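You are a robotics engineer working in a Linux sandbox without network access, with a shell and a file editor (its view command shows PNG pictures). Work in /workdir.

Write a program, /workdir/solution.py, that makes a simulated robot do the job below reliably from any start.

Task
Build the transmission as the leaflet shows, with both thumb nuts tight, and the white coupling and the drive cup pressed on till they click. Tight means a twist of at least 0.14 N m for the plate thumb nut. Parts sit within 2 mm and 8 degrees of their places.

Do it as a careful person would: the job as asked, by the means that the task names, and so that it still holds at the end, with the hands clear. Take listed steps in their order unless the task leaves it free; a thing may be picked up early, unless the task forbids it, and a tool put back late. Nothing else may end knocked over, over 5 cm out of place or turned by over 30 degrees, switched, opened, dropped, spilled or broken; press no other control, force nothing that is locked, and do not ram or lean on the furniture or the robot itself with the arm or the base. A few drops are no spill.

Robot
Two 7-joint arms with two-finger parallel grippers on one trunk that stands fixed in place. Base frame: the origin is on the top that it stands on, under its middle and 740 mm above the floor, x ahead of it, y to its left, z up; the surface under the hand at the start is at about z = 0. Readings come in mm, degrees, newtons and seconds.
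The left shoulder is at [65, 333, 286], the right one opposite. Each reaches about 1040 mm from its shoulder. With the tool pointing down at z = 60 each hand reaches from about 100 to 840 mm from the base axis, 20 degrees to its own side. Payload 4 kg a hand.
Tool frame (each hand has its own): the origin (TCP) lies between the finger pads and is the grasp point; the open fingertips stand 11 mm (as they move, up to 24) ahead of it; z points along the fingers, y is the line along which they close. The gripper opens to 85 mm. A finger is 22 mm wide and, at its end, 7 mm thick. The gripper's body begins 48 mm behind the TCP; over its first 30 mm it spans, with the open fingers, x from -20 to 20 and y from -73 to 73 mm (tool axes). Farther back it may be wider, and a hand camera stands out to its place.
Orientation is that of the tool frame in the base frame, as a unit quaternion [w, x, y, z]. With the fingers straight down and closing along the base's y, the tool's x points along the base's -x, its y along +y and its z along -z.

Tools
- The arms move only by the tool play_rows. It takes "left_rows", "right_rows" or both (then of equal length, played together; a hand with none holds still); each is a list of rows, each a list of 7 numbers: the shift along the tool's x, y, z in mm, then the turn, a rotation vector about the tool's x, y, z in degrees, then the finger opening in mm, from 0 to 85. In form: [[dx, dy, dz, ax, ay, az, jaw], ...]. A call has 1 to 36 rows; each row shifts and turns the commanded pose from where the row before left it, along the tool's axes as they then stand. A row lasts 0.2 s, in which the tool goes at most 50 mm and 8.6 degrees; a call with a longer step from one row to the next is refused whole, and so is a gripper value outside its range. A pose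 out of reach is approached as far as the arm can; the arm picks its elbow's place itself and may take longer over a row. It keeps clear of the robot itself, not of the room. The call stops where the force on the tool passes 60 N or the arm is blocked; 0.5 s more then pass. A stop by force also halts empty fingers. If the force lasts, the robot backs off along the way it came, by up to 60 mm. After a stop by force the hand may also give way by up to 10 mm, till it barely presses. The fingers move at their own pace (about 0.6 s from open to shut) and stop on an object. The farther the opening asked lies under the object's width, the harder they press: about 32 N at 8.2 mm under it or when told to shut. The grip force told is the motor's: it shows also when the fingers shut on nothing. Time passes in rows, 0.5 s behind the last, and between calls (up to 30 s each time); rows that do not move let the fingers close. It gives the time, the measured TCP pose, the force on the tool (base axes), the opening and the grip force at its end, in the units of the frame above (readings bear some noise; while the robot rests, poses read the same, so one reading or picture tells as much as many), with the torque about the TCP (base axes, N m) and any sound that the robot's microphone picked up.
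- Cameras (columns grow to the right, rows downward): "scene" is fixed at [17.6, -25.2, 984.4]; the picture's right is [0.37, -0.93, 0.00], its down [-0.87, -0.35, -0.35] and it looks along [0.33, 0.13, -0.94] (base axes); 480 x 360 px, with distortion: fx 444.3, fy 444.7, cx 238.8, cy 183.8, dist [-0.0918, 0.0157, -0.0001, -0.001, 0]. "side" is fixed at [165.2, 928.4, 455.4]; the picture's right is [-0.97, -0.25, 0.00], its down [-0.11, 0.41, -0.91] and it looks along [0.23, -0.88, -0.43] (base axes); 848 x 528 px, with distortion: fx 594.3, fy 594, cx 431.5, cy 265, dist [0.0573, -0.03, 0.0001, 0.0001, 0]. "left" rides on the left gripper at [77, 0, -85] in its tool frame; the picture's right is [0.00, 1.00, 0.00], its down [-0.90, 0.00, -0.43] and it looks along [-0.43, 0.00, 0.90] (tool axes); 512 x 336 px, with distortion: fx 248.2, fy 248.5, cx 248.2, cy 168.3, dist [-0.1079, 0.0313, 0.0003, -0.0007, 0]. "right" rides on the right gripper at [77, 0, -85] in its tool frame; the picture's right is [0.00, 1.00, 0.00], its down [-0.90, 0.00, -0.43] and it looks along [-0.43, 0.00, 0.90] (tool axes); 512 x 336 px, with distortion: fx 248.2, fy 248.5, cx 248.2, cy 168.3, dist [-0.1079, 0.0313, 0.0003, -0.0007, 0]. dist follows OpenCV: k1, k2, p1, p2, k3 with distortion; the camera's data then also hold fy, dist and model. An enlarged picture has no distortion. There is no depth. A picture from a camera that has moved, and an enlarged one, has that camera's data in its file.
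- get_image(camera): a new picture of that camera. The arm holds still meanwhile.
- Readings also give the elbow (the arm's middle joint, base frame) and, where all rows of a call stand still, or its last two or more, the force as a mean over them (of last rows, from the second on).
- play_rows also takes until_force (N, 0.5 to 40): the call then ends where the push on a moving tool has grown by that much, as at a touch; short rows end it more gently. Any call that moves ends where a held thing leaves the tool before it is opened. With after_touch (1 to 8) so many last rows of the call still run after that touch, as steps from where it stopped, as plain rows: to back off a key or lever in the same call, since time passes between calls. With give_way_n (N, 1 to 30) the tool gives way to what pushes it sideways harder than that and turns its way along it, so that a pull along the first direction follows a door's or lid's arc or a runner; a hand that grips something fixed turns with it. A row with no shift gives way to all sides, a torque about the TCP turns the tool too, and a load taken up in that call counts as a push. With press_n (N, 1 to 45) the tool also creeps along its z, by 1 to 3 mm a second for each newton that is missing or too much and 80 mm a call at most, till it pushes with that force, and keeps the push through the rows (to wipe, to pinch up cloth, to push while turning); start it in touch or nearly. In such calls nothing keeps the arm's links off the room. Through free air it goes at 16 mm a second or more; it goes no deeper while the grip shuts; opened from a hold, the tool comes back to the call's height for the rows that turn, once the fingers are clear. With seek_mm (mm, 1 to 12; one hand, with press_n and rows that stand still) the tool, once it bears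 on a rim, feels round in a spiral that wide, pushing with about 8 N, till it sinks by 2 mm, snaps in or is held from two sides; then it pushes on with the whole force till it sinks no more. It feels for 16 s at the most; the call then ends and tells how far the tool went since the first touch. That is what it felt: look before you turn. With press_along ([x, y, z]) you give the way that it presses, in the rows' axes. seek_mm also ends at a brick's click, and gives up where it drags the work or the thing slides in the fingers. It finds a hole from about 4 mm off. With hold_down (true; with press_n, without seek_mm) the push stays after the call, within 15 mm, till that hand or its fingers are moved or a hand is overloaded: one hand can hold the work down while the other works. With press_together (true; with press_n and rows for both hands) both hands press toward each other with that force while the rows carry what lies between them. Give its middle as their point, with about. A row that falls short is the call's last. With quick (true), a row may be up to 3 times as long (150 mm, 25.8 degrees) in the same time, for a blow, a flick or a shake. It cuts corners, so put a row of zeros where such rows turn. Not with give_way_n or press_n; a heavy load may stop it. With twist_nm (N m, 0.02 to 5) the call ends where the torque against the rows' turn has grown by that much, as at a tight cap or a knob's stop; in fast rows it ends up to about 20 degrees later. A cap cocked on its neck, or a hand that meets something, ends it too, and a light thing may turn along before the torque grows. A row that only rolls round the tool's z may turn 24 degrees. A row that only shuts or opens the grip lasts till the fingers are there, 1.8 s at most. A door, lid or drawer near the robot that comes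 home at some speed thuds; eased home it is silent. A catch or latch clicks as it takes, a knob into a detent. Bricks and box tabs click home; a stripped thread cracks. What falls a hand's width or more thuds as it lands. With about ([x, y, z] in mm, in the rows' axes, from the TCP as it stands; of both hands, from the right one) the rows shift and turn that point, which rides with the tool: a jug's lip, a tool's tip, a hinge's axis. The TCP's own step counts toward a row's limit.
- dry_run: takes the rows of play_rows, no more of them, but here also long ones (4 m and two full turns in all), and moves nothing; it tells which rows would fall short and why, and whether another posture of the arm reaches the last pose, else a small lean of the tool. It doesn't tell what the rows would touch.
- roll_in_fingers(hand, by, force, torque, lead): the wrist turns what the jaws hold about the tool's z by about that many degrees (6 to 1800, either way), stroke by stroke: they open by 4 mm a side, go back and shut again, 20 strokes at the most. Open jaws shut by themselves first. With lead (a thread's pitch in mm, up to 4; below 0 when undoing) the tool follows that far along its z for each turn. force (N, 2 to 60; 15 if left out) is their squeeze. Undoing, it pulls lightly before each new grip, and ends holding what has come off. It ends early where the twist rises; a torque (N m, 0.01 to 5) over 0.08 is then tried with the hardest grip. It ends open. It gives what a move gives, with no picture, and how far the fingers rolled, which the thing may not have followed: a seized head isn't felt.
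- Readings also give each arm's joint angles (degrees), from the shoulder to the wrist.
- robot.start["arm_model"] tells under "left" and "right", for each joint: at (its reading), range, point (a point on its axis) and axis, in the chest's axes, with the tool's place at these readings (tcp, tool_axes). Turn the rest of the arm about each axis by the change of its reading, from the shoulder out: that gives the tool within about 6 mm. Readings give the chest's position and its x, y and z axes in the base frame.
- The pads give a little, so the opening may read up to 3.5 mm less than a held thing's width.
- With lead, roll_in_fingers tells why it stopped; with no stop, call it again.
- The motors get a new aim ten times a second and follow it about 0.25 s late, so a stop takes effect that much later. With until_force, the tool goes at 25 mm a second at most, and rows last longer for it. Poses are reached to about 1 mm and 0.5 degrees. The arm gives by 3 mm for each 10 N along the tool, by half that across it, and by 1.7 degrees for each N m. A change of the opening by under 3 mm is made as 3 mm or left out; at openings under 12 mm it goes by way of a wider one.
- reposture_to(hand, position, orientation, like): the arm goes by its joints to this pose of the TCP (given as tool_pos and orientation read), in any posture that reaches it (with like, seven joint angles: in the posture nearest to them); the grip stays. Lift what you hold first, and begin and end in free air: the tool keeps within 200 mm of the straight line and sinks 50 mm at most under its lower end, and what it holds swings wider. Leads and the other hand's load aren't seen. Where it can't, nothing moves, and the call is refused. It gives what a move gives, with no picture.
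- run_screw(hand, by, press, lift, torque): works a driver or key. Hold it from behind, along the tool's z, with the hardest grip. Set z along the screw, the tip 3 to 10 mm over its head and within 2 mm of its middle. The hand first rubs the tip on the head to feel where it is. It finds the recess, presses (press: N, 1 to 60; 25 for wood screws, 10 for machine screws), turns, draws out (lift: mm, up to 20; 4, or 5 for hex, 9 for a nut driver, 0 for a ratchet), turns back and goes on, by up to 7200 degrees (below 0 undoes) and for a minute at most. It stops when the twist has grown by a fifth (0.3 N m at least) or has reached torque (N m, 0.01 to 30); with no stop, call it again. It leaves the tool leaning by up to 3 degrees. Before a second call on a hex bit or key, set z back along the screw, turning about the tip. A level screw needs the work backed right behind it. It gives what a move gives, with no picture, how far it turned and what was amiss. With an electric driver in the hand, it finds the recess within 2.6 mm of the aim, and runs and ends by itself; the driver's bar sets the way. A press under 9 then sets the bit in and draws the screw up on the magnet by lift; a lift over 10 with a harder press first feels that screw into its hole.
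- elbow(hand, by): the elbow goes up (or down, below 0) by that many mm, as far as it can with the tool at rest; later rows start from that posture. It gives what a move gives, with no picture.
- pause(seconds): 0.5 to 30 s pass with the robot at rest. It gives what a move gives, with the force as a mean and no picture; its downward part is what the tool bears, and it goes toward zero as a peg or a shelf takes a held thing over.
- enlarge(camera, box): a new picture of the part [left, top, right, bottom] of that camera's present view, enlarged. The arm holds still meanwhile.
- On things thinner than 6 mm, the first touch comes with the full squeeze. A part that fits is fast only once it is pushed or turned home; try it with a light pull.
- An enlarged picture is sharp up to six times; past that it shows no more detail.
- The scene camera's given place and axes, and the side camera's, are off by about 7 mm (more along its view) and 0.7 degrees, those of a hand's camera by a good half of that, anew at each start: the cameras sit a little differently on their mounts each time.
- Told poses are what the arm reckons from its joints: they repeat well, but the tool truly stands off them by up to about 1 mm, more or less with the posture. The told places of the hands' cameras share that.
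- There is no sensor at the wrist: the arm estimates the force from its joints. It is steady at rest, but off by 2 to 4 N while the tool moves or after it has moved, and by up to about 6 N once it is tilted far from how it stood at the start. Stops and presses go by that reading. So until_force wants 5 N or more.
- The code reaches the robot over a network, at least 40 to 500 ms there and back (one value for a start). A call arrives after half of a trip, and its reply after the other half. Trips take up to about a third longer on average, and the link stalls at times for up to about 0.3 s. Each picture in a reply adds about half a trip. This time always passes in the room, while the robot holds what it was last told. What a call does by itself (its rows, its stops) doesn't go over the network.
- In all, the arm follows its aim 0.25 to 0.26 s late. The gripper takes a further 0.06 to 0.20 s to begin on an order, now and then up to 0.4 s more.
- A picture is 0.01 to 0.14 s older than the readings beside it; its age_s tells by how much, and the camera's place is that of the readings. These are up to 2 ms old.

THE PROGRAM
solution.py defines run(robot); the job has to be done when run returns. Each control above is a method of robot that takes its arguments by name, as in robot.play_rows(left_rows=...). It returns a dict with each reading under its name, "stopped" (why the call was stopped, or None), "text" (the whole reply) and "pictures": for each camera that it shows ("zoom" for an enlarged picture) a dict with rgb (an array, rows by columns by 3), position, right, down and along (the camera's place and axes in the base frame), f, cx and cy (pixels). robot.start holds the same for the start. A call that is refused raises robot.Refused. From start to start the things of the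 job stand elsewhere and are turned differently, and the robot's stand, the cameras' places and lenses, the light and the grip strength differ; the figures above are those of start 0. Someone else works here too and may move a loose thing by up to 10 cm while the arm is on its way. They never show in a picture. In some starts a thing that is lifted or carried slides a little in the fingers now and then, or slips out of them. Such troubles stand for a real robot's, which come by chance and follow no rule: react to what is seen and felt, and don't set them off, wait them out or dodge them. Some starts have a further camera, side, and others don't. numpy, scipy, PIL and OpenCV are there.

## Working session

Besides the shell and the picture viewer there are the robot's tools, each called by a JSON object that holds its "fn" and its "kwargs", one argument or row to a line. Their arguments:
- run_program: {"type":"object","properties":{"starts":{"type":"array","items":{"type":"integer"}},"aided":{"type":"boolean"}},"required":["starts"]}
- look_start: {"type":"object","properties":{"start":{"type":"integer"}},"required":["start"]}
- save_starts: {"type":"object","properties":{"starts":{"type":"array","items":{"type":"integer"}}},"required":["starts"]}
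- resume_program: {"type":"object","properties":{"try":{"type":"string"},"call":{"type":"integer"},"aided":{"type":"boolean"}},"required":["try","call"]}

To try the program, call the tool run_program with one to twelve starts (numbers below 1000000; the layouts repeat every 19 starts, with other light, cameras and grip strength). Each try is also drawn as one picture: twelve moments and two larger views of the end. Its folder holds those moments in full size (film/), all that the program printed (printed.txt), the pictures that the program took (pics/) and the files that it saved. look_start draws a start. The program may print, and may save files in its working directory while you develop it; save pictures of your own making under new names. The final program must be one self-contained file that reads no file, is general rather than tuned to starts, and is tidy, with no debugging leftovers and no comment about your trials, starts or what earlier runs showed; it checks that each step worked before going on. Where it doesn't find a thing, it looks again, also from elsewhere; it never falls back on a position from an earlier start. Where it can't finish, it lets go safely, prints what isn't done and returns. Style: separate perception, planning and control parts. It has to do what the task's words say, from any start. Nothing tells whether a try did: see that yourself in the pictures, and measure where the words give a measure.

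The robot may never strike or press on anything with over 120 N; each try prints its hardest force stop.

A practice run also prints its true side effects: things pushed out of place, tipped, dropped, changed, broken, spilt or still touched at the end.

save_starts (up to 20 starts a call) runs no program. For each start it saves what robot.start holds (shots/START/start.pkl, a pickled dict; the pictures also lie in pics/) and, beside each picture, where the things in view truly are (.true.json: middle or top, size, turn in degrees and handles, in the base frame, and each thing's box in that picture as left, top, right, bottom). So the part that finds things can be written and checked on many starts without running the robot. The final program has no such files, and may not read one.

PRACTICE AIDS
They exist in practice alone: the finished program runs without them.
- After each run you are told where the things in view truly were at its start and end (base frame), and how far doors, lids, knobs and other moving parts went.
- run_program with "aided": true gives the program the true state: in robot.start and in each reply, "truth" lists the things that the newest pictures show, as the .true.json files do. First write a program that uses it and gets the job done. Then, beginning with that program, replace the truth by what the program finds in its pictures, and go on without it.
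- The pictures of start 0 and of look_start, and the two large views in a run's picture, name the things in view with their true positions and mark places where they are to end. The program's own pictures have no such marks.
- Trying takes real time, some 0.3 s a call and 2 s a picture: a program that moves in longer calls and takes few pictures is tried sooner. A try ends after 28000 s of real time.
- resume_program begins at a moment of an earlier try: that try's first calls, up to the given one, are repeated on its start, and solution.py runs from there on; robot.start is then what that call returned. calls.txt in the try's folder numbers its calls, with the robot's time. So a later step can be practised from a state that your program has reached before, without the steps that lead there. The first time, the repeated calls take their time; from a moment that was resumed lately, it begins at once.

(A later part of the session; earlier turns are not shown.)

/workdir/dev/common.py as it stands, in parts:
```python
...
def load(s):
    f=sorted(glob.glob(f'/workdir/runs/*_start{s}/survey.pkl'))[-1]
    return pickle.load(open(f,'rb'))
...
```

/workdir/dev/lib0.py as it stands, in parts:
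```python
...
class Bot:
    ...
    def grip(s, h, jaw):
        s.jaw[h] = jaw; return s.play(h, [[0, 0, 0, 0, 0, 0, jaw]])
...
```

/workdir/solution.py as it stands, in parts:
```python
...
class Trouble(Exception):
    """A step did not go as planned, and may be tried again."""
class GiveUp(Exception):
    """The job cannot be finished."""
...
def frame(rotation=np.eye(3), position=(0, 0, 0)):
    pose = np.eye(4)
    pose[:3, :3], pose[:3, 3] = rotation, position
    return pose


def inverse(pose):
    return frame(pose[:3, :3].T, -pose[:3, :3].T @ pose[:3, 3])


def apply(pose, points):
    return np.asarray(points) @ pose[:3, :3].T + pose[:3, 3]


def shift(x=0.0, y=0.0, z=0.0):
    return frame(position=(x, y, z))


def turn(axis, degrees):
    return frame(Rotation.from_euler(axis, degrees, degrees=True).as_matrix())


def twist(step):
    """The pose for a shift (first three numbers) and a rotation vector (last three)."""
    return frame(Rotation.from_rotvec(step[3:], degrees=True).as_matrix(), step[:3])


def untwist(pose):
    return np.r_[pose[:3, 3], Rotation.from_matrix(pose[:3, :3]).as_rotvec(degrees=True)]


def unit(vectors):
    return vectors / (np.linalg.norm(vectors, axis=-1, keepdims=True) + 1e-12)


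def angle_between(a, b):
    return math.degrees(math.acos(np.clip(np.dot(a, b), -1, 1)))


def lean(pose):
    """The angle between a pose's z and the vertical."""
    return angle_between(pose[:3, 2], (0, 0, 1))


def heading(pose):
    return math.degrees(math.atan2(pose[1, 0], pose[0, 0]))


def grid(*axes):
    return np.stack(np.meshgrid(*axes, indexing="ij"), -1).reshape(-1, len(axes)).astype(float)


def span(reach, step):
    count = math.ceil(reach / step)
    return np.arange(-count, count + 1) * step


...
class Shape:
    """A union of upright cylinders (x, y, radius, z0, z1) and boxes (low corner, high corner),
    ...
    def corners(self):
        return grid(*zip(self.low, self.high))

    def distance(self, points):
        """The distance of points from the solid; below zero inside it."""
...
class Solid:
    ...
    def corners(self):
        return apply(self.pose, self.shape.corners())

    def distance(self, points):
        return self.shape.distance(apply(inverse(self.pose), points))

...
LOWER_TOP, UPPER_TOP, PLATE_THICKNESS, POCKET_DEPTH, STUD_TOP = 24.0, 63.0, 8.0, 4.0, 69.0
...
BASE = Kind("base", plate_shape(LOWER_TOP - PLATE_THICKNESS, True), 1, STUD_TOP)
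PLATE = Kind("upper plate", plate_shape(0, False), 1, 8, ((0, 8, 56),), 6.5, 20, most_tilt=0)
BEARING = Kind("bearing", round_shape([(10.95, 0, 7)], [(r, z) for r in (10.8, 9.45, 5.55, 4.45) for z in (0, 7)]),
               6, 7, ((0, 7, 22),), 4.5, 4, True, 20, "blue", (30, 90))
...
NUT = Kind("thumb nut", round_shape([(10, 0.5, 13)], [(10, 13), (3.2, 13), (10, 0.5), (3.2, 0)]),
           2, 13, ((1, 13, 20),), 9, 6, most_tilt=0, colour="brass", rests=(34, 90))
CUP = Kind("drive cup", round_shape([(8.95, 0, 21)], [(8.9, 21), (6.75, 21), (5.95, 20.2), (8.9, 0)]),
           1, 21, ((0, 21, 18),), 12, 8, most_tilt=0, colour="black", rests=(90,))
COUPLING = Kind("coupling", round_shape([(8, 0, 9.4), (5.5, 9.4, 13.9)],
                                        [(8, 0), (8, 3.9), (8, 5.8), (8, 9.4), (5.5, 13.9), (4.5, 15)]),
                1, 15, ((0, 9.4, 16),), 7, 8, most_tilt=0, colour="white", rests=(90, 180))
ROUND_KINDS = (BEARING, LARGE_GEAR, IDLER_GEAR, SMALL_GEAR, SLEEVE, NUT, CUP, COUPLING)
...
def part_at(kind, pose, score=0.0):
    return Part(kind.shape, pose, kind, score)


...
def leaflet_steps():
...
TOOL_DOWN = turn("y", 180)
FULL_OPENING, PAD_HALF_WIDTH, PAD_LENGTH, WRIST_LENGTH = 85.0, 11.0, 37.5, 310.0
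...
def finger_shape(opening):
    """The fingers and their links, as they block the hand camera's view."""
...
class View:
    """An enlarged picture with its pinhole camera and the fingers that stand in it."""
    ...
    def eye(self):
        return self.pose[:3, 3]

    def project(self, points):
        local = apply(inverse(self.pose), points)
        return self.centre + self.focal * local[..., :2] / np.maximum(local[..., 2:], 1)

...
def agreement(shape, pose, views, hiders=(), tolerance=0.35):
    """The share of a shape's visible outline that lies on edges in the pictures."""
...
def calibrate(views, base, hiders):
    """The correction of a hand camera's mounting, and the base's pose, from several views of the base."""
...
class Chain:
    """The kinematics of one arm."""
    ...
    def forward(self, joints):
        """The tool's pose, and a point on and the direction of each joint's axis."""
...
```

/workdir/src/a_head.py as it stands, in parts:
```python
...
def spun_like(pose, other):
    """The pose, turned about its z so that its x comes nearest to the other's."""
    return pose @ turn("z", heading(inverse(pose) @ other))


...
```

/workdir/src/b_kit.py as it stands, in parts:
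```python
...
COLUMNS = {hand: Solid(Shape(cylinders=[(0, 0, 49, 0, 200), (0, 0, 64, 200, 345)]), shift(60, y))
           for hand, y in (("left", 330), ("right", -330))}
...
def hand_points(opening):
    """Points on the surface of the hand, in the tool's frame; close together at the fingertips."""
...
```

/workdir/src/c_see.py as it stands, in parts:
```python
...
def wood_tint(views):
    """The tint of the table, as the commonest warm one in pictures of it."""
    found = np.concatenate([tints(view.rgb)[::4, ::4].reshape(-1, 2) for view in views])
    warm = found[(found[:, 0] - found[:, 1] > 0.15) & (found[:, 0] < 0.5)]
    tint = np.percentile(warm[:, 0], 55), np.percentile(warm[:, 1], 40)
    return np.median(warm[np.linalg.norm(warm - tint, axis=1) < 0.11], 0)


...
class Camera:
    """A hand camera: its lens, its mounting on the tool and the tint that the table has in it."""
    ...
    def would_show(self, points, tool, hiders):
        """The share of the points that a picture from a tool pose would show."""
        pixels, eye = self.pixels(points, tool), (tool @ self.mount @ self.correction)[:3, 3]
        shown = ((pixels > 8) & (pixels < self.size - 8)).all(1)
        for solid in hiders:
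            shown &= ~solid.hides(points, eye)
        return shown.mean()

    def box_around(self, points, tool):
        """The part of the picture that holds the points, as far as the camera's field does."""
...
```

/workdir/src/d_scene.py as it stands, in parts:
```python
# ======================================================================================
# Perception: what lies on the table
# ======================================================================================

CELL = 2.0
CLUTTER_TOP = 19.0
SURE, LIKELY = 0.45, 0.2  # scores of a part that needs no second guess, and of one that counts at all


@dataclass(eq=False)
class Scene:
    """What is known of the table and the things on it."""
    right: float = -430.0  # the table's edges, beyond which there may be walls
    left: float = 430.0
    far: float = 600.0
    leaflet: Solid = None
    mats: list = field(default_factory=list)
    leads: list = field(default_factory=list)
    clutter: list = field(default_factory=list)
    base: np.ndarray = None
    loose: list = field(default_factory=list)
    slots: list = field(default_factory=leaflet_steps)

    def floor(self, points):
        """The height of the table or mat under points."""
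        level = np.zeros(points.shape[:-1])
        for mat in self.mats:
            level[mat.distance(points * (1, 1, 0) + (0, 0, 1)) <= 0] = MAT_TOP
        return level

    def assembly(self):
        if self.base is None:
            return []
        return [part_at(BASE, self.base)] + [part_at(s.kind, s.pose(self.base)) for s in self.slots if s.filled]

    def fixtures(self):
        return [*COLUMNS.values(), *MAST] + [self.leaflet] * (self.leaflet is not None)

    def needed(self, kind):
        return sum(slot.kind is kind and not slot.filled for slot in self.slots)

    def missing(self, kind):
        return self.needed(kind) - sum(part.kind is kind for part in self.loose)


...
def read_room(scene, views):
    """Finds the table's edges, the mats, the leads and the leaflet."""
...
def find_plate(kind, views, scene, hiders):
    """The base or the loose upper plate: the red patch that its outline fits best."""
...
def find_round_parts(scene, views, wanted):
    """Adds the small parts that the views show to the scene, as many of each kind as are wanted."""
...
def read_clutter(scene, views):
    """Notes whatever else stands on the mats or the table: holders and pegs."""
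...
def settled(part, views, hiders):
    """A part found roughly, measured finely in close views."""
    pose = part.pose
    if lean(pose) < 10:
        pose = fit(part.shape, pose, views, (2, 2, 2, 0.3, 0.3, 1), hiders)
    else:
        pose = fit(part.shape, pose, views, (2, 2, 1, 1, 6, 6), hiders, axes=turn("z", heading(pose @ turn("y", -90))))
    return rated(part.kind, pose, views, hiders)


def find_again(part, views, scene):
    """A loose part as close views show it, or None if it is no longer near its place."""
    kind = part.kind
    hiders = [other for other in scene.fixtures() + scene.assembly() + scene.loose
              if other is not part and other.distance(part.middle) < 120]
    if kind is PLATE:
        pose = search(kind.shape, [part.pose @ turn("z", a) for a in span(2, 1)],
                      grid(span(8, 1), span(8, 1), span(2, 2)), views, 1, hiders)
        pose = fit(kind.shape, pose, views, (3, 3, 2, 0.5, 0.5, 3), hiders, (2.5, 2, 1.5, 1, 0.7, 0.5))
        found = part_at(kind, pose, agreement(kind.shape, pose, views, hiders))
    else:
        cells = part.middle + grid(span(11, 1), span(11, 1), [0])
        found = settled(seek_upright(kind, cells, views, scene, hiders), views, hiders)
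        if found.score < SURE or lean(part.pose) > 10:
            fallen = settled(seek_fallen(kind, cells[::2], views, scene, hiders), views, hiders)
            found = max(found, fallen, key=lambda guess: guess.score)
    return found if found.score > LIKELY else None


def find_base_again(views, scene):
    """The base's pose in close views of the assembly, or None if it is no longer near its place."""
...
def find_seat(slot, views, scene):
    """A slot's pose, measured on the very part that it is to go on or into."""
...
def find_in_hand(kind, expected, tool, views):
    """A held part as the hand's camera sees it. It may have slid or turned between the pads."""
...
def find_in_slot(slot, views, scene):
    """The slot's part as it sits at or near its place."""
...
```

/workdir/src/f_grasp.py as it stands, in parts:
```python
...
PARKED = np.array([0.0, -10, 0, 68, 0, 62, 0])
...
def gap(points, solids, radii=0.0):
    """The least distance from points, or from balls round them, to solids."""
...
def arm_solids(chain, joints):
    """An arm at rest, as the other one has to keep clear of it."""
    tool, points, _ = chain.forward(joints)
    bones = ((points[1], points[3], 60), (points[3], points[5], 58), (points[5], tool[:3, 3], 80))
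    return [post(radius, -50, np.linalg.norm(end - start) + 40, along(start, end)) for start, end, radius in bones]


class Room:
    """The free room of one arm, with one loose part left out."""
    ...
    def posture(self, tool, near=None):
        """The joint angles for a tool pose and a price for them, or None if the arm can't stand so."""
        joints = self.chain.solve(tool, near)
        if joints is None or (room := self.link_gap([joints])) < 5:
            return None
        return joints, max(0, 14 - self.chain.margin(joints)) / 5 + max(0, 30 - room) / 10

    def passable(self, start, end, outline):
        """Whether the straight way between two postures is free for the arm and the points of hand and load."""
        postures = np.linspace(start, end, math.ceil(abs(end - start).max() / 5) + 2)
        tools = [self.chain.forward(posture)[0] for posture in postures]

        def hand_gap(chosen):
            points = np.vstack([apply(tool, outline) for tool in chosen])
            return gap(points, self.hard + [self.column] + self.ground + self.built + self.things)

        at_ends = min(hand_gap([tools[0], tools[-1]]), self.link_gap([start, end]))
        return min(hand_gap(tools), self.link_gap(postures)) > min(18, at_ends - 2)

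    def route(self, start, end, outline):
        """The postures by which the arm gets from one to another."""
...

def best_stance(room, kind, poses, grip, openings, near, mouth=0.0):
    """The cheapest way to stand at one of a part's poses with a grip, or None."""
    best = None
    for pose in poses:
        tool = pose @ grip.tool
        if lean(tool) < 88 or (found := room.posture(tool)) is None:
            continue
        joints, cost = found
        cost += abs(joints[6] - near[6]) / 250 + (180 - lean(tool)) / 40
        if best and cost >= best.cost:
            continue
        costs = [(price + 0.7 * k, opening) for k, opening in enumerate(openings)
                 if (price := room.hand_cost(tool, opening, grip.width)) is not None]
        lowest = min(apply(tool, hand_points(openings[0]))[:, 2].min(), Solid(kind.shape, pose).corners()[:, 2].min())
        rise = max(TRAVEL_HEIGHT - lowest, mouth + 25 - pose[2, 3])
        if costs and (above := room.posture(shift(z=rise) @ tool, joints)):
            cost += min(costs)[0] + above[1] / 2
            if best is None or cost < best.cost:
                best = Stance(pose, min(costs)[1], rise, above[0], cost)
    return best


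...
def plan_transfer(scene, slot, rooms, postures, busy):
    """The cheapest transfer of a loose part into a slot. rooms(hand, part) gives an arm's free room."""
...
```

View /workdir/start0/pics/000_scene.png

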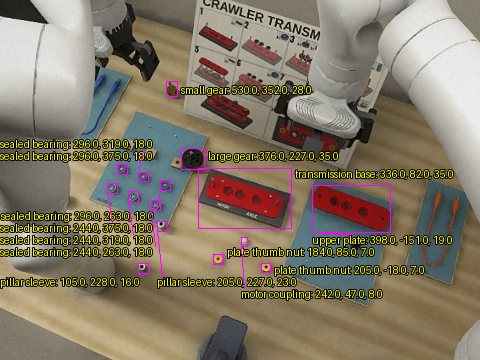

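View /workdir/start0/pics/000_side.png

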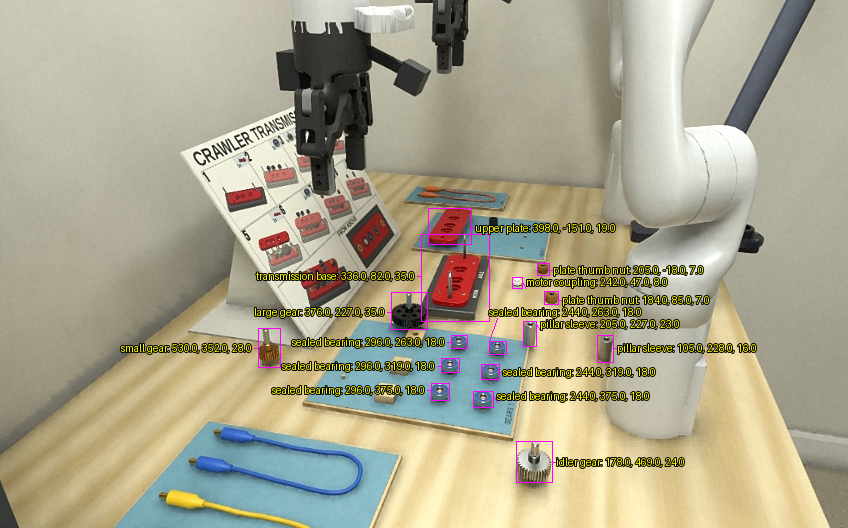

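```bash
cd /workdir; cat > src/g_arm.py <<'EOF'
# ======================================================================================
# Control: one arm
# ======================================================================================

TOUCH = 6.0  # N; the least push that the arm tells from its own friction


class Link:
    """The calls to the robot, and the newest readings."""

    def __init__(self, robot):
        self.robot, self.readings = robot, dict(robot.start)

    def call(self, control, **arguments):
        try:
            reply = getattr(self.robot, control)(**arguments)
        except self.robot.Refused as refusal:
            raise Trouble(f"{control} was refused: {refusal}") from None
        self.readings.update(reply)
        return reply


class Arm:
    def __init__(self, link, hand):
        self.link, self.hand = link, hand
        start = link.robot.start
        self.chain, self.camera = Chain(start, hand), Camera(start["pictures"][hand], self.pose)
        self.jaw = min(self.opening, FULL_OPENING)
        self.load = None  # the held part, with its pose in the tool's frame

    def reading(self, name):
        return np.array(self.link.readings[f"{self.hand}_{name}"], float)

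    @property
    def pose(self):
        rotation = Rotation.from_quat(np.roll(self.reading("orientation"), -1))
        return frame(rotation.as_matrix(), self.reading("tool_pos"))

    @property
    def joints(self):
        return self.reading("joint angles")

    @property
    def opening(self):
        return float(self.reading("grip_width"))

    @property
    def held(self):
        """The pose of the held part."""
        return self.pose @ self.load.pose

    def riders(self):
        """The fingers and the held part, in the tool's frame."""
        return [Solid(finger_shape(self.opening), np.eye(4))] + [self.load] * (self.load is not None)

    def outline(self):
        """Points on the hand and the held part, in the tool's frame."""
        points = [hand_points(round(min(self.opening, FULL_OPENING)))[::4]]
        points += [apply(self.load.pose, self.load.shape.edges[::5, :3])] if self.load else []
        return np.vstack(points)

    def play(self, rows, **options):
        rows = [[float(value) for value in row] + [float(self.jaw)] for row in rows]
        return self.link.call("play_rows", **{f"{self.hand}_rows": rows}, **options)

    def move(self, goal, stride=40.0, **options):
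        """Goes straight to a pose. Returns why the move was stopped, or None."""
        start = self.pose
        whole = untwist(inverse(start) @ goal)
        count = max(1, math.ceil(max(np.linalg.norm(whole[:3]) / stride, np.linalg.norm(whole[3:]) / 8)))
        poses = [start @ twist(whole * k / count) for k in range(count + 1)]
        rows = [untwist(inverse(a) @ b) for a, b in zip(poses, poses[1:])]
        for first in range(0, count, 36):
            if stopped := self.play(rows[first:first + 36], **options)["stopped"]:
                return stopped
        return None

    def go(self, goal, stride=40.0):
        """Goes straight to a pose through free air."""
        if stopped := self.move(goal, stride):
            raise Trouble(f"the {self.hand} arm was stopped: {stopped}")

    def rise(self, height, stride=25.0):
        return self.move(shift(z=height) @ self.pose, stride)

    def steady(self, goal, tolerance=0.15):
        """Goes to a pose nearby and works off the error that the joints' friction leaves."""
        for _ in range(4):
            self.go(goal, 20)
            if np.linalg.norm((self.pose - goal)[:2, 3]) < tolerance:
                break

    def feel(self, depth, stride=2.0):
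        """Goes down by a depth, or till it touches something. Returns whether it did."""
        return bool(self.move(shift(z=-depth) @ self.pose, stride, until_force=TOUCH))

    def press(self, force, rows=np.zeros((3, 6)), **options):
        """Pushes straight down with a force through the rows."""
        return self.play(rows, press_n=force, press_along=(-self.pose[2, :3]).tolist(), **options)

    def swing(self, goal, joints):
        """Goes to a pose by the joints."""
        quaternion = np.roll(Rotation.from_matrix(goal[:3, :3]).as_quat(), 1)
        reply = self.link.call("reposture_to", hand=self.hand, position=goal[:3, 3].tolist(),
                               orientation=quaternion.tolist(), like=joints.tolist())
        if reply["stopped"]:
            raise Trouble(f"the {self.hand} arm was stopped: {reply['stopped']}")

    def set_jaw(self, opening):
        self.jaw = min(max(opening, 0.0), FULL_OPENING)
        self.play([np.zeros(6)])

    def picture(self, box, see_load=False):
        reply = self.link.call("enlarge", camera=self.hand, box=[int(round(value)) for value in box])
        blockers = [Solid(rider.shape, self.pose @ rider.pose) for rider in self.riders()]
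        return View(reply["pictures"]["zoom"], self.camera, blockers[:1] if see_load else blockers)

    def look_at(self, points, see_load=False):
        return self.picture(self.camera.box_around(points, self.pose), see_load)


# ======================================================================================
# Control: both arms, travel and looking round
# ======================================================================================

SURVEY_BOXES = ((80, 0, 256, 116), (240, 0, 416, 116), (80, 104, 256, 220), (240, 104, 416, 220))


class Crew:
    """Both arms, of which one works while the other is parked."""

    def __init__(self, robot, scene):
        self.link, self.scene = Link(robot), scene
        self.arms = {hand: Arm(self.link, hand) for hand in COLUMNS}
        self.busy = None

    def room(self, hand, without=None):
        other = next(arm for arm in self.arms.values() if arm.hand != hand)
        return Room(self.scene, hand, self.arms[hand].chain, arm_solids(other.chain, PARKED), without)

    def postures(self):
        return {hand: arm.joints if hand == self.busy else PARKED for hand, arm in self.arms.items()}

    def begin(self):
        """Lifts both hands high over the table and parks the right one."""
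        for arm in self.arms.values():
            arm.rise(max(0, 330 - arm.pose[2, 3]))
        self.swing(self.arms["right"], PARKED)
        self.busy = "left"

    def engage(self, hand):
        if self.busy != hand:
            self.park()
        self.busy = hand
        return self.arms[hand]

    def park(self):
        if self.busy:
            arm = self.arms[self.busy]
            self.travel(arm, arm.chain.forward(PARKED)[0], PARKED)
        self.busy = None

    def swing(self, arm, joints, goal=None, splits=2):
        """Goes straight in the joints' space, in two halves where the whole way is refused."""
        goal, start = arm.chain.forward(joints)[0] if goal is None else goal, arm.joints
        try:
            arm.swing(goal, joints)
        except Trouble:
            if not splits or abs(arm.joints - start).max() > 0.5:
                raise
            self.swing(arm, (start + joints) / 2, None, splits - 1)
            self.swing(arm, joints, goal, splits - 1)

    def travel(self, arm, goal, joints):
        *vias, _ = self.room(arm.hand).route(arm.joints, joints, arm.outline())
        for via in vias:
            self.swing(arm, via)
        if abs(joints - arm.joints).max() < 25:
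            arm.go(goal, 30)
        else:
            self.swing(arm, joints, goal)

    def visit(self, arm, poses):
        """Goes to each of the poses at which the arm can stand, and yields there."""
        for pose in poses:
            joints = self.room(arm.hand).stand(pose, arm.outline())
            if joints is not None:
                self.travel(arm, pose, joints)
                yield pose

    def survey(self, hand, poses):
        arm = self.engage(hand)
        return [arm.picture(box) for _ in self.visit(arm, poses) for box in SURVEY_BOXES]

    def look(self, arm, hover, points):
        """Two close views of points, from poses near a hover pose."""
        scene = self.scene
        hiders = [solid for solid in scene.fixtures() + scene.loose if solid.distance(points.mean(0)) > 5]
        poses = lookouts(self.room(arm.hand), arm.camera, hover, arm.outline(), arm.riders(), hiders, points)
        return [arm.look_at(points) for _ in self.visit(arm, poses)]
EOF
cat > src/h_job.py <<'EOF'
# ======================================================================================
# Control: taking and fitting parts
# ======================================================================================

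def surroundings(part, margin):
    """Points in and round a part."""
    low, high = part.shape.low - margin, part.shape.high + margin
    return apply(part.pose, grid(*(np.linspace(a, b, 4) for a, b in zip(low, high))))


class Handling:
    """One transfer, from the look at the loose part to the check of it in its slot."""

    def __init__(self, crew, plan):
        self.crew, self.scene, self.plan = crew, crew.scene, plan
        self.arm, self.kind = crew.engage(plan.hand), plan.part.kind

    def hover(self, stance):
        return shift(z=stance.rise) @ stance.part @ self.plan.grip.tool

    def take(self):
        arm, plan, scene = self.arm, self.plan, self.scene
        arm.set_jaw(plan.pick.opening)
        views = self.crew.look(arm, self.hover(plan.pick), surroundings(plan.part, 8))
        part = find_again(plan.part, views, scene)
        if part is None:
            scene.loose.remove(plan.part)
            raise Trouble(f"the {self.kind.name} is no longer where it was")
        plan.part.pose = part.pose
        pose = alike(part, plan.pick.part)
        if angle_between(pose[:3, 2], plan.pick.part[:3, 2]) > 12:
            raise Trouble(f"the {self.kind.name} lies differently")
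        tool = pose @ plan.grip.tool
        self.crew.travel(arm, shift(z=plan.pick.rise) @ tool, plan.pick.joints)
        clearance = part.corners()[:, 2].max() + 6 - apply(tool, arm.outline())[:, 2].min()
        arm.steady(shift(z=clearance) @ tool, 0.5)
        views.append(arm.look_at(surroundings(part, 4)))
        part = settled(part, views, neighbours(plan.part, scene))
        pose = alike(part, pose)
        tool = pose @ plan.grip.tool
        arm.steady(shift(z=clearance) @ tool, 0.3)
        if arm.feel(arm.pose[2, 3] - tool[2, 3], 4):
            arm.rise(plan.pick.rise)
            raise Trouble(f"the fingers met something beside the {self.kind.name}")
        arm.move(tool)
        arm.set_jaw(plan.grip.width - 9)
        if not -4 < arm.opening - plan.grip.width < 2.5:
            arm.set_jaw(plan.pick.opening)
            arm.rise(plan.pick.rise)
            raise Trouble(f"the fingers did not shut on the {self.kind.name}")
        arm.load = part_at(self.kind, centred(inverse(arm.pose) @ pose, plan.grip))
        scene.loose.remove(plan.part)
        arm.rise(12, 4)
        arm.rise(plan.pick.rise - 12)
        self.check_load()

    def check_load(self):
        arm = self.arm
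        if arm.opening < self.plan.grip.width - 4:
            arm.load = None
            raise Trouble(f"the {self.kind.name} slipped out of the fingers")
        view = arm.look_at(surroundings(part_at(self.kind, arm.held), 4), see_load=True)
        found = find_in_hand(self.kind, arm.held, arm.pose, [view])
        arm.load = part_at(self.kind, inverse(arm.pose) @ found.pose)

    def tool_for(self, seat, height):
        """The tool's pose with the held part's foot at a height over a seat."""
        return shift(z=height) @ alike(part_at(self.kind, seat), self.plan.place.part) @ inverse(self.arm.load.pose)

    def fit(self):
        arm, plan, scene, slot = self.arm, self.plan, self.scene, self.plan.slot
        face = apply(scene.base, grid(span(80, 20), span(28, 14), (LOWER_TOP, slot.mouth)))
        views = self.crew.look(arm, self.hover(plan.place), face)
        base = find_base_again(views, scene)
        if base is None:
            raise Trouble("the base is no longer where it was")
        scene.base, depth = base, slot.mouth - slot.z
        self.check_load()
        seat = find_seat(slot, views, scene)
        self.crew.travel(arm, self.tool_for(seat, plan.place.rise), plan.place.joints)
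        arm.steady(self.tool_for(seat, depth + 16), 1)
        views.append(arm.look_at(apply(seat, grid((-30, 30), (-28, 28), [slot.mouth - slot.z]))))
        self.check_load()
        seat = find_seat(slot, views, scene)
        arm.steady(self.tool_for(seat, depth + 6), 0.5)
        arm.steady(self.tool_for(seat, depth + 2))
        self.insert(seat)
        arm.set_jaw(plan.place.opening)
        arm.load = None
        arm.rise(plan.place.rise)
        views = self.crew.look(arm, self.hover(plan.place), surroundings(part_at(self.kind, seat), 8))
        found = find_in_slot(slot, views, scene)
        slot.filled = True

    def over(self, seat):
        """How far the held part's foot is over a seat."""
        return self.arm.held[2, 3] - seat[2, 3]

    def insert(self, seat):
        arm, kind = self.arm, self.kind
        arm.feel(self.over(seat) + 3)
        if kind is NUT:
            for _ in range(3):
                reply = arm.link.call("roll_in_fingers", hand=arm.hand, by=1440, force=15, torque=0.2, lead=1.0)
                print(reply["text"][:600])
        elif kind in (CUP, COUPLING):
            for force in (12, 20, 30):
                print(arm.press(force)["text"][:900])
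        elif self.over(seat) > kind.drop + 1 - 1.0 * (kind is BEARING):
            print(arm.press(8, seek_mm=3)["text"][:900])


# ======================================================================================
# The job
# ======================================================================================

class Job:
    def __init__(self, robot):
        self.scene = Scene()
        self.crew = Crew(robot, self.scene)

    def explore(self):
        crew, scene, views = self.crew, self.scene, []
        crew.begin()
        for hand, arm in crew.arms.items():
            seen = crew.survey(hand, survey_poses(hand, arm.camera))
            arm.camera.wood = wood_tint(seen)
            views += seen
        read_room(scene, views)
        base = find_plate(BASE, views, scene, scene.fixtures())
        if base is None:
            raise GiveUp("the base is not in sight")
        scene.base = base.pose
        for hand in reversed(crew.arms):
            arm = crew.engage(hand)
            face = apply(scene.base, grid((-90, 90), (-30, 30), [LOWER_TOP]))
            close = [arm.look_at(face) for _ in crew.visit(arm, calibration_poses(hand, scene.base))]
            scene.base = calibrate(arm.camera, close, scene.base, scene.fixtures())
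        read_room(scene, views)
        scene.loose.append(find_plate(PLATE, views, scene, scene.fixtures() + scene.assembly()))
        find_round_parts(scene, views, {kind: scene.missing(kind) for kind in ROUND_KINDS})
        read_clutter(scene, views)

    def step(self, slot):
        crew = self.crew
        handling = Handling(crew, plan_transfer(self.scene, slot, crew.room, crew.postures(), crew.busy))
        handling.take()
        handling.fit()

    def build(self):
        for slot in self.scene.slots:
            if not slot.filled:
                self.step(slot)
        self.crew.park()


def run(robot):
    job = Job(robot)
    job.explore()
    job.build()
EOF
python3 - <<'EOF'
import re
p='/workdir/src/f_grasp.py'; s=open(p).read()
s=s.replace('''    def passable(self, start, end, outline):''','''    def everything(self):
        return self.hard + [self.column] + self.ground + self.built + self.things

    def stand(self, tool, outline):
        """The joint angles for a tool pose in free air, or None."""
        found = self.posture(tool) if gap(apply(tool, outline), self.everything()) > 10 else None
        return found[0] if found else None

    def passable(self, start, end, outline):''')
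s=s.replace('''            points = np.vstack([apply(tool, outline) for tool in chosen])
            return gap(points, self.hard + [self.column] + self.ground + self.built + self.things)
''','''            return gap(np.vstack([apply(tool, outline) for tool in chosen]), self.everything())
''')
s=s.replace('''# ======================================================================================
# Planning: grips and transfers''','''# ======================================================================================
# Planning: where to look from
# ======================================================================================

def camera_at(camera, position, tilt=0.0, yaw=180.0):
    """The tool's pose, fingers down, that puts its camera at a position."""
    facing = turn("z", yaw) @ turn("y", tilt) @ TOOL_DOWN
    return shift(*(position - (facing @ camera.mount)[:3, 3])) @ facing


def survey_poses(hand, camera):
    """Poses from which a hand's camera sees its half of the table."""
    side = np.sign(COLUMNS[hand].pose[1, 3])
    return [camera_at(camera, (x, side * y, 420), tilt)
            for x, y, tilt in ((460, 330, 13), (460, 110, 13), (300, 110, 0), (310, 330, 0))]


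def calibration_poses(hand, base):
    """Poses that show the base from several sides and distances."""
    side = np.sign(COLUMNS[hand].pose[1, 3])
    return [shift(base[0, 3] + off, base[1, 3] + 0.7 * off, z) @ turn("z", 180 + side * yaw) @ TOOL_DOWN
            for yaw, off, z in ((-90, 0, 135), (0, 0, 200), (0, 30, 135), (0, -40, 135), (90, 0, 135), (170, 0, 135))]


def lookouts(room, camera, hover, outline, riders, hiders, points):
    """Two poses near a hover pose from which the camera shows points well, and from different sides."""
    middle, choices = points.mean(0), []
    upright = frame(Rotation.align_vectors([(0, 0, -1)], [hover[:3, 2]])[0].as_matrix() @ hover[:3, :3], hover[:3, 3])
    offsets = [(0, 0)] + [(reach * math.cos(a), reach * math.sin(a))
                          for reach in (45, 75, 110) for a in np.radians(range(0, 360, 30))]
    for (pose, worth), offset in itertools.product(((hover, 1), (shift(z=30) @ upright, 0.5)), offsets):
        tool = shift(*offset) @ pose
        shown = camera.would_show(points, tool, hiders + [Solid(rider.shape, tool @ rider.pose) for rider in riders])
        choices.append((worth * shown ** 2 / (1 + math.hypot(*offset) / 200), tool))
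    chosen = []
    for _ in range(2):
        def merit(choice):
            rays = [unit((tool @ camera.mount)[:3, 3] - middle) for tool in (choice[1], *chosen)]
            return choice[0] * min(angle_between(*rays), 22) if chosen else choice[0]

        free = (tool for _, tool in sorted(choices, key=merit, reverse=True) if room.stand(tool, outline) is not None)
        chosen += itertools.islice(free, 1)
    if len(chosen) < 2:
        raise Trouble("there is no place to look from")
    return chosen[::-1]


# ======================================================================================
# Planning: grips and transfers''')
s=s.replace('''def best_stance(''','''def alike(part, model):
    """Of the poses that a part can't be told from, the one that is turned most like a model."""
    pose = part.pose
    if part.kind is PLATE:
        return pose
    if part.kind.reversible and pose[:3, 2] @ model[:3, 2] < 0:
        pose = pose @ shift(z=part.kind.height) @ turn("x", 180)
    return spun_like(pose, model)


def centred(pose, grip):
    """A part's pose in the tool's frame, after the pads have pushed it into their middle."""
    planned = inverse(grip.tool)
    error = untwist(pose @ grip.tool)
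    return twist(error * (1, 0, 1, 0, 1, 0)) @ planned


def best_stance(''')
open(p,'w').write(s)
p='/workdir/src/d_scene.py'; s=open(p).read()
s=s.replace('''def find_again(part, views, scene):
    """A loose part as close views show it, or None if it is no longer near its place."""
    kind = part.kind
    hiders = [other for other in scene.fixtures() + scene.assembly() + scene.loose
              if other is not part and other.distance(part.middle) < 120]
''','''def neighbours(part, scene):
    return [other for other in scene.fixtures() + scene.assembly() + scene.loose
            if other is not part and other.distance(part.middle) < 120]


def find_again(part, views, scene):
    """A loose part as close views show it, or None if it is no longer near its place."""
    kind, hiders = part.kind, neighbours(part, scene)
''')
s=s.replace('''    pose = part.pose
    if lean(pose) < 10:
        pose = fit(part.shape, pose, views, (2, 2, 2, 0.3, 0.3, 1), hiders)
''','''    pose = part.pose
    if part.kind is PLATE:
        pose = fit(part.shape, pose, views, (3, 3, 2, 0.5, 0.5, 3), hiders, (2.5, 2, 1.5, 1, 0.7, 0.5))
        return part_at(PLATE, pose, agreement(part.shape, pose, views, hiders))
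    if lean(pose) < 10:
        pose = fit(part.shape, pose, views, (2, 2, 2, 0.3, 0.3, 1), hiders)
''')
s=s.replace('''        pose = fit(kind.shape, pose, views, (3, 3, 2, 0.5, 0.5, 3), hiders, (2.5, 2, 1.5, 1, 0.7, 0.5))
        found = part_at(kind, pose, agreement(kind.shape, pose, views, hiders))
''','''        found = settled(part_at(kind, pose), views, hiders)
''')
open(p,'w').write(s)
EOF
cat > dev/t_debug.py <<'EOF'

# ---- development harness ----
import pickle, time, sys, os, base64, zlib
np.set_printoptions(precision=2, suppress=True, linewidth=200)
DBG = dict(n=0, calls=0, link=None, log=[])
def _t(): return DBG['link'].readings.get('t', 0) if DBG['link'] else 0
def say(*a): print(f'[{DBG["calls"]} t{_t():.0f}]', *a, flush=True)
def _p(T): return f'{T[:3,3]} lean {lean(T):.1f} hd {heading(T):.1f}'
_call = Link.call
def call(self, control, **a):
    DBG['link'] = self; DBG['calls'] += 1
    try: r = _call(self, control, **a)
    except Trouble as e:
        say('REFUSED', e); raise
    h = a.get('hand') or a.get('camera') or ('left' if 'left_rows' in a else 'right')
    if control != 'enlarge':
        o = {k: v for k, v in a.items() if k not in ('left_rows', 'right_rows', 'hand', 'like', 'orientation', 'position', 'press_along')}
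        rows = a.get(h + '_rows')
        extra = {k: v for k, v in r.items() if not k.startswith(('left_', 'right_', 'chest')) and k not in ('t', 'text', 'pictures', 'truth', 'arm_model') and v is not None}
        DBG['log'].append(f"{DBG['calls']} t{_t():.1f} {control} {h} {np.sum(rows,0)[:6] if rows else ''} {rows[0][6] if rows else ''} {o} -> {np.array(r[h+'_tool_pos'])} F{np.array(r[h+'_ft_force'])} M{np.array(r[h+'_ft_torque'])} w{r[h+'_grip_width']} {extra}")
    return r
Link.call = call
def _tr(name, p):
    T = DBG['link'].readings.get('truth') or []
    c = [t for t in T if 'centre' in t and np.linalg.norm(np.array(t['centre']) - p) < 12]
    return ' '.join(f"truth[{t['name']} d{p - np.array(t['centre'])} tilt{t.get('tilt')}]" for t in c)
def _keep(v): return dict(jpg=cv2.imencode('.png', v.rgb)[1], f=v.focal, centre=v.centre, told=v.told, corr=v.camera.correction, wood=v.camera.wood, blockers=v.blockers)
def _save(tag, views, items, args=None):
    DBG['n'] += 1; ims = []
    for v in views[:4]:
        im = v.rgb.copy()
        for sh, pose, col, hid in items:
            if pose is None: continue
            p, _, _ = v.outline(sh, pose, hid)
            for x, y in v.project(p): im[int(round(y)), int(round(x))] = col
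        ims.append(cv2.resize(im, (512, 336)))
    cv2.imwrite(f'd{DBG["n"]:03d}_{tag}.jpg', np.hstack(ims)[..., ::-1], [cv2.IMWRITE_JPEG_QUALITY, 92])
    if args is not None: pickle.dump(dict(views=[_keep(v) for v in views], args=args), open(f'd{DBG["n"]:03d}_{tag}.pkl', 'wb'))
    return f'd{DBG["n"]:03d}'
def _plain(o):
    if isinstance(o, Part): return ('part', o.kind.name, o.pose, o.score)
    if isinstance(o, Solid): return ('solid', o.shape.boxes, o.shape.cylinders, o.pose)
    if isinstance(o, Scene): return ('scene', {k: _plain(v) for k, v in o.__dict__.items()})
    if isinstance(o, Slot): return ('slot', o.name, {k: v for k, v in o.__dict__.items() if k not in ('kind', 'host')})
    if isinstance(o, Kind): return ('kind', o.name)
    if isinstance(o, list): return [_plain(x) for x in o]
    return o
def _unplain(o):
    K = {k.name: k for k in (*ROUND_KINDS, PLATE, BASE)}
    if isinstance(o, list): return [_unplain(x) for x in o]
    if not (isinstance(o, tuple) and isinstance(o[0], str)): return o
    if o[0] == 'part': return part_at(K[o[1]], o[2], o[3])
    if o[0] == 'solid': return Solid(Shape(boxes=o[1], cylinders=o[2]), o[3])
    if o[0] == 'scene': return Scene(**{k: _unplain(v) for k, v in o[1].items()})
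    if o[0] == 'slot':
        s = [s for s in leaflet_steps() if s.name == o[1]][0]
        for k in o[2]:
            if k not in ('x', 'z', 'mouth'): setattr(s, k, o[2][k])
        return s
    if o[0] == 'kind': return K[o[1]]
_keep0 = _keep
def _keep(v): d = _keep0(v); d['blockers'] = _plain(list(d['blockers'])); return d
G, M = (0, 255, 0), (255, 0, 255)
def wrap(name):
    def deco(after):
        f = globals()[name]
        def g(*a, **k):
            t0 = time.process_time(); before = _plain([x for x in a if not (isinstance(x, list) and x and isinstance(x[0], View)) and not callable(x) and not isinstance(x, Camera)])
            r = f(*a, **k); after(r, before, f'{time.process_time()-t0:.1f}s', *a); return r
        globals()[name] = g
    return deco
@wrap('find_again')
def _(r, b, dt, part, views, scene):
    say('  again', part.kind.name, _save('again', views, [(part.shape, r and r.pose, G, ())], b), dt, r and f'{_p(r.pose)} moved {r.middle - part.middle} s{r.score:.2f} {_tr(0, r.middle)}')
@wrap('find_base_again')
def _(r, b, dt, views, scene):
    say('  base', _save('base', views, [(BASE.shape, r, G, ())], b), dt, None if r is None else f'{_p(r)} moved {(r - scene.base)[:3,3]}')
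@wrap('find_seat')
def _(r, b, dt, slot, views, scene):
    say('  seat', _save('seat', views[-1:], [(BASE.shape, r @ inverse(slot.pose(np.eye(4))), G, ())]) if len(views) > 2 else '', _p(r), 'vs base', (r - slot.pose(scene.base))[:3, 3])
@wrap('find_in_hand')
def _(r, b, dt, kind, expected, tool, views, *more):
    d = inverse(tool) @ r.pose; e = inverse(tool) @ expected
    say('  hand', _save('hand', views, [(kind.shape, expected, M, ()), (kind.shape, r.pose, G, ())], b), dt, 'foot', d[:3, 3], 'change', (d - e)[:3, 3], untwist(d @ inverse(e))[3:], f's{r.score:.2f}')
@wrap('find_in_slot')
def _(r, b, dt, slot, views, scene):
    say('  slot', _save('slot', views, [(slot.kind.shape, r.pose, G, ())], b), dt, 'off', (inverse(slot.pose(scene.base)) @ r.pose)[:3, 3], f'lean {lean(r.pose):.1f} s{r.score:.2f} {_tr(0, r.middle)}')
@wrap('plan_transfer')
def _(r, b, dt, scene, slot, *more):
    say('PLAN', slot.name, dt, r.hand, 'from', r.part.middle, f'lean {lean(r.part.pose):.0f} tilt {r.grip.tilt} w {r.grip.width} open {r.pick.opening} cost {r.cost:.1f}', '' if r.slot else 'RELAY')
@wrap('calibrate')
def _(r, b, dt, camera, views, *more):
    say('  cal', _save('cal', views, [(BASE.shape, r, G, ())]), len(views), _p(r), untwist(camera.correction))
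@wrap('read_clutter')
def _(r, b, dt, scene, views):
    say('  scene', f'{scene.right} {scene.left} {scene.far}', [(p.kind.name, p.middle.round().tolist(), round(lean(p.pose)), round(float(p.score), 2)) for p in scene.loose])
    if not os.path.exists('survey.pk'): pickle.dump(dict(views=[_keep(v) for v in views], args=b), open('survey.pk', 'wb'))
_step = Job.step
def step(self, slot):
    c = self.crew
    st = dict(scene=_plain(self.scene), busy=c.busy, calls=DBG['calls'], start={k: v for k, v in DBG['start'].items() if k in ('arm_model', 'chest position')},
              arms={h: dict(corr=a.camera.correction, wood=a.camera.wood, mount=a.camera.mount, lens={k: v for k, v in a.camera.lens.items() if k != 'rgb'}, jaw=a.jaw) for h, a in c.arms.items()})
    pickle.dump(st, open(f'state{DBG["calls"]:04d}.pkl', 'wb'))
    return _step(self, slot)
Job.step = step
_run = run
def run(robot):
    try:
        DBG['start'] = robot.start
        if STATE:
            st = pickle.loads(zlib.decompress(base64.b64decode(STATE))); DBG['calls'] = st['calls']
            robot.start.update(st['start'])
            robot.start['pictures'] = {h: dict(a['lens'], rgb=np.zeros((336, 512, 3), np.uint8)) for h, a in st['arms'].items()}
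            job = Job(robot); job.scene.__dict__.update(_unplain(st['scene']).__dict__); job.crew.busy = st['busy']; DBG['link'] = job.crew.link
            for h, a in job.crew.arms.items():
                d = st['arms'][h]; a.camera.correction, a.camera.wood, a.camera.mount, a.jaw = d['corr'], d['wood'], d['mount'], d['jaw']
            job.build()
        else: _run(robot)
    finally:
        open('log.txt', 'w').write('\n'.join(DBG['log']) + '\n')
EOF
cat > dev/mk.py <<'EOF'
import sys, glob, zlib, base64
src='\n\n'.join(open(f).read().strip('\n')+'\n' for f in sorted(glob.glob('/workdir/src/*.py')))
if len(sys.argv)>1 and sys.argv[1]=='final': open('/workdir/solution.py','w').write(src); sys.exit()
st=''; extra=''
for a in sys.argv[1:]:
    if a.endswith('.pkl'): st=base64.b64encode(zlib.compress(open(a,'rb').read())).decode()
    elif a.endswith('.py'): extra+=open(a).read()
open('/workdir/solution.py','w').write(src+f'\nSTATE={st!r}\n'+open('/workdir/dev/t_debug.py').read()+extra)
EOF
python3 dev/mk.py && python3 -c "import solution"
```

```text
(no output)
```

{"fn": "run_program", "kwargs": {
  "starts": [0],
  "aided": true
}}

```text
start 0: the program crashed; ended at 367 s after 253 calls; force stops 0; side effects: none; picture: runs/012_start0/film.png
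truly, at the start (base frame, mm): transmission base middle [336.0, 82.0, 35.0], turned -87.0 degrees; sealed bearing middle [296.0, 375.0, 18.0], turned -90.0 degrees; sealed bearing middle [296.0, 319.0, 18.0], turned -90.0 degrees; sealed bearing middle [296.0, 263.0, 18.0], turned -90.0 degrees; sealed bearing middle [244.0, 375.0, 18.0], turned -90.0 degrees; sealed bearing middle [244.0, 319.0, 18.0], turned -90.0 degrees; sealed bearing middle [244.0, 263.0, 18.0], turned -90.0 degrees; small gear middle [530.0, 352.0, 28.0], turned -75.0 degrees; idler gear middle [178.0, 469.0, 24.0], turned 87.0 degrees; large gear middle [376.0, 227.0, 35.0], turned -164.0 degrees; pillar sleeve middle [205.0, 227.0, 23.0], turned 164.0 degrees; pillar sleeve middle [105.0, 228.0, 16.0], turned 18.0 degrees; upper plate middle [398.0, -151.0, 19.0], turned -90.0 degrees; plate thumb nut middle [205.0, -18.0, 7.0], turned 27.0 degrees; plate thumb nut middle [184.0, 85.0, 7.0], turned -22.0 degrees; motor coupling middle [242.0, 47.0, 8.0], turned 118.0 degrees
truly, at the end (base frame, mm): transmission base middle [336.0, 82.0, 35.0], turned -87.0 degrees; sealed bearing middle [296.0, 375.0, 18.0], turned -90.0 degrees; sealed bearing middle [337.0, 53.0, 24.0], turned -105.0 degrees; sealed bearing middle [296.0, 263.0, 18.0], turned -90.0 degrees; sealed bearing middle [244.0, 375.0, 18.0], turned -90.0 degrees; sealed bearing middle [334.0, 121.0, 24.0], turned -104.0 degrees; sealed bearing middle [336.0, 93.0, 24.0], turned -105.0 degrees; small gear middle [334.0, 121.0, 46.0], turned -104.0 degrees; idler gear middle [148.0, 491.0, 15.0], turned 32.0 degrees; large gear middle [377.0, 227.0, 35.0], turned -164.0 degrees; pillar sleeve middle [206.0, 227.0, 23.0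], turned 164.0 degrees; pillar sleeve middle [105.0, 228.0, 16.0], turned 18.0 degrees; upper plate middle [398.0, -151.0, 19.0], turned -90.0 degrees; plate thumb nut middle [205.0, -18.0, 7.0], turned 27.0 degrees; plate thumb nut middle [184.0, 85.0, 7.0], turned -22.0 degrees; motor coupling middle [242.0, 47.0, 8.0], turned 118.0 degrees
  [338.53  52.94  19.86] lean 0.5 hd -87.4 vs base [0. 0. 0.]
[179 t273]   hand d021 0.1s foot [-0.58  1.12 27.36] change [-0.22 -0.63 -0.13] [-0.16 -0.11 -0.  ] s0.82
[179 t273]   seat d022 [338.57  52.92  19.82] lean 0.5 hd -87.4 vs base [ 0.04 -0.02 -0.03]
[192 t286]   slot d023 0.1s off [0.34 0.32 0.16] lean 1.7 s0.93 truth[sealed bearing d[ 1.88 -0.34 -0.49] tilt0]
[192 t286] PLAN small gear 6.2s left from [530.2  350.71  27.97] lean 0 tilt -5 w 7.5 open 23.5 cost 5.0 
[198 t303]   again small gear d024 0.1s [529.82 350.51   0.7 ] lean 0.1 hd -0.0 moved [-0.38 -0.17  0.72] s0.49 truth[small gear d[-0.18 -1.46  0.7 ] tilt0]
[213 t318]   hand d025 0.1s foot [ 4.4   0.33 64.41] change [0.77 0.33 0.01] [-0.14 -0.04  0.02] s0.46
[218 t325]   base d026 0.1s [335.4   81.04  -0.57] lean 1.5 hd -87.7 moved [-1.86 -0.83 -0.37]
[219 t325]   hand d027 0.1s foot [ 4.44  0.97 64.57] change [0.04 0.64 0.16] [-0.06 -0.29  0.01] s0.44
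[219 t325]   seat  [333.87 120.49  18.99] lean 19.3 hd -87.7 vs base [0.09 0.47 0.61]
[223 t328]   hand d028 0.1s foot [ 4.49  0.47 63.87] change [ 0.04 -0.5  -0.7 ] [-0.03  0.26  0.  ] s0.39
[223 t328]   seat d029 [333.9  120.5   19.02] lean 19.3 hd -87.7 vs base [0.11 0.48 0.63]
[237 t343]   slot d030 0.1s off [-0.43 -0.04 11.89] lean 53.4 s0.18 truth[small gear d[-0.22 -0.69  0.95] tilt0]
[237 t343] PLAN idler gear 3.5s left from [177.45 468.14  23.99] lean 0 tilt -22 w 7.5 open 23.5 cost 5.1 
[242 t355]   again idler gear d031 0.4s [177.79 467.63  -0.38] lean 0.1 hd 0.0 moved [ 0.32 -0.47 -0.37] s0.42 truth[idler gear d[-0.22 -1.33 -0.38] tilt0]
Traceback (most recent call last):
  File "solution.py", line 1870, in run
    else: _run(robot)
          ~~~~^^^^^^^
  File "solution.py", line 1750, in run
    job.build()
    ~~~~~~~~~^^
  File "solution.py", line 1743, in build
    self.step(slot)
    ~~~~~~~~~^^^^^^
  File "solution.py", line 1856, in step
    return _step(self, slot)
  File "solution.py", line 1737, in step
    handling.take()
    ~~~~~~~~~~~~~^^
  File "solution.py", line 1645, in take
    self.check_load()
    ~~~~~~~~~~~~~~~^^
  File "solution.py", line 1651, in check_load
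    raise Trouble(f"the {self.kind.name} slipped out of the fingers")
<run_path>.Trouble: the idler gear slipped out of the fingers
```

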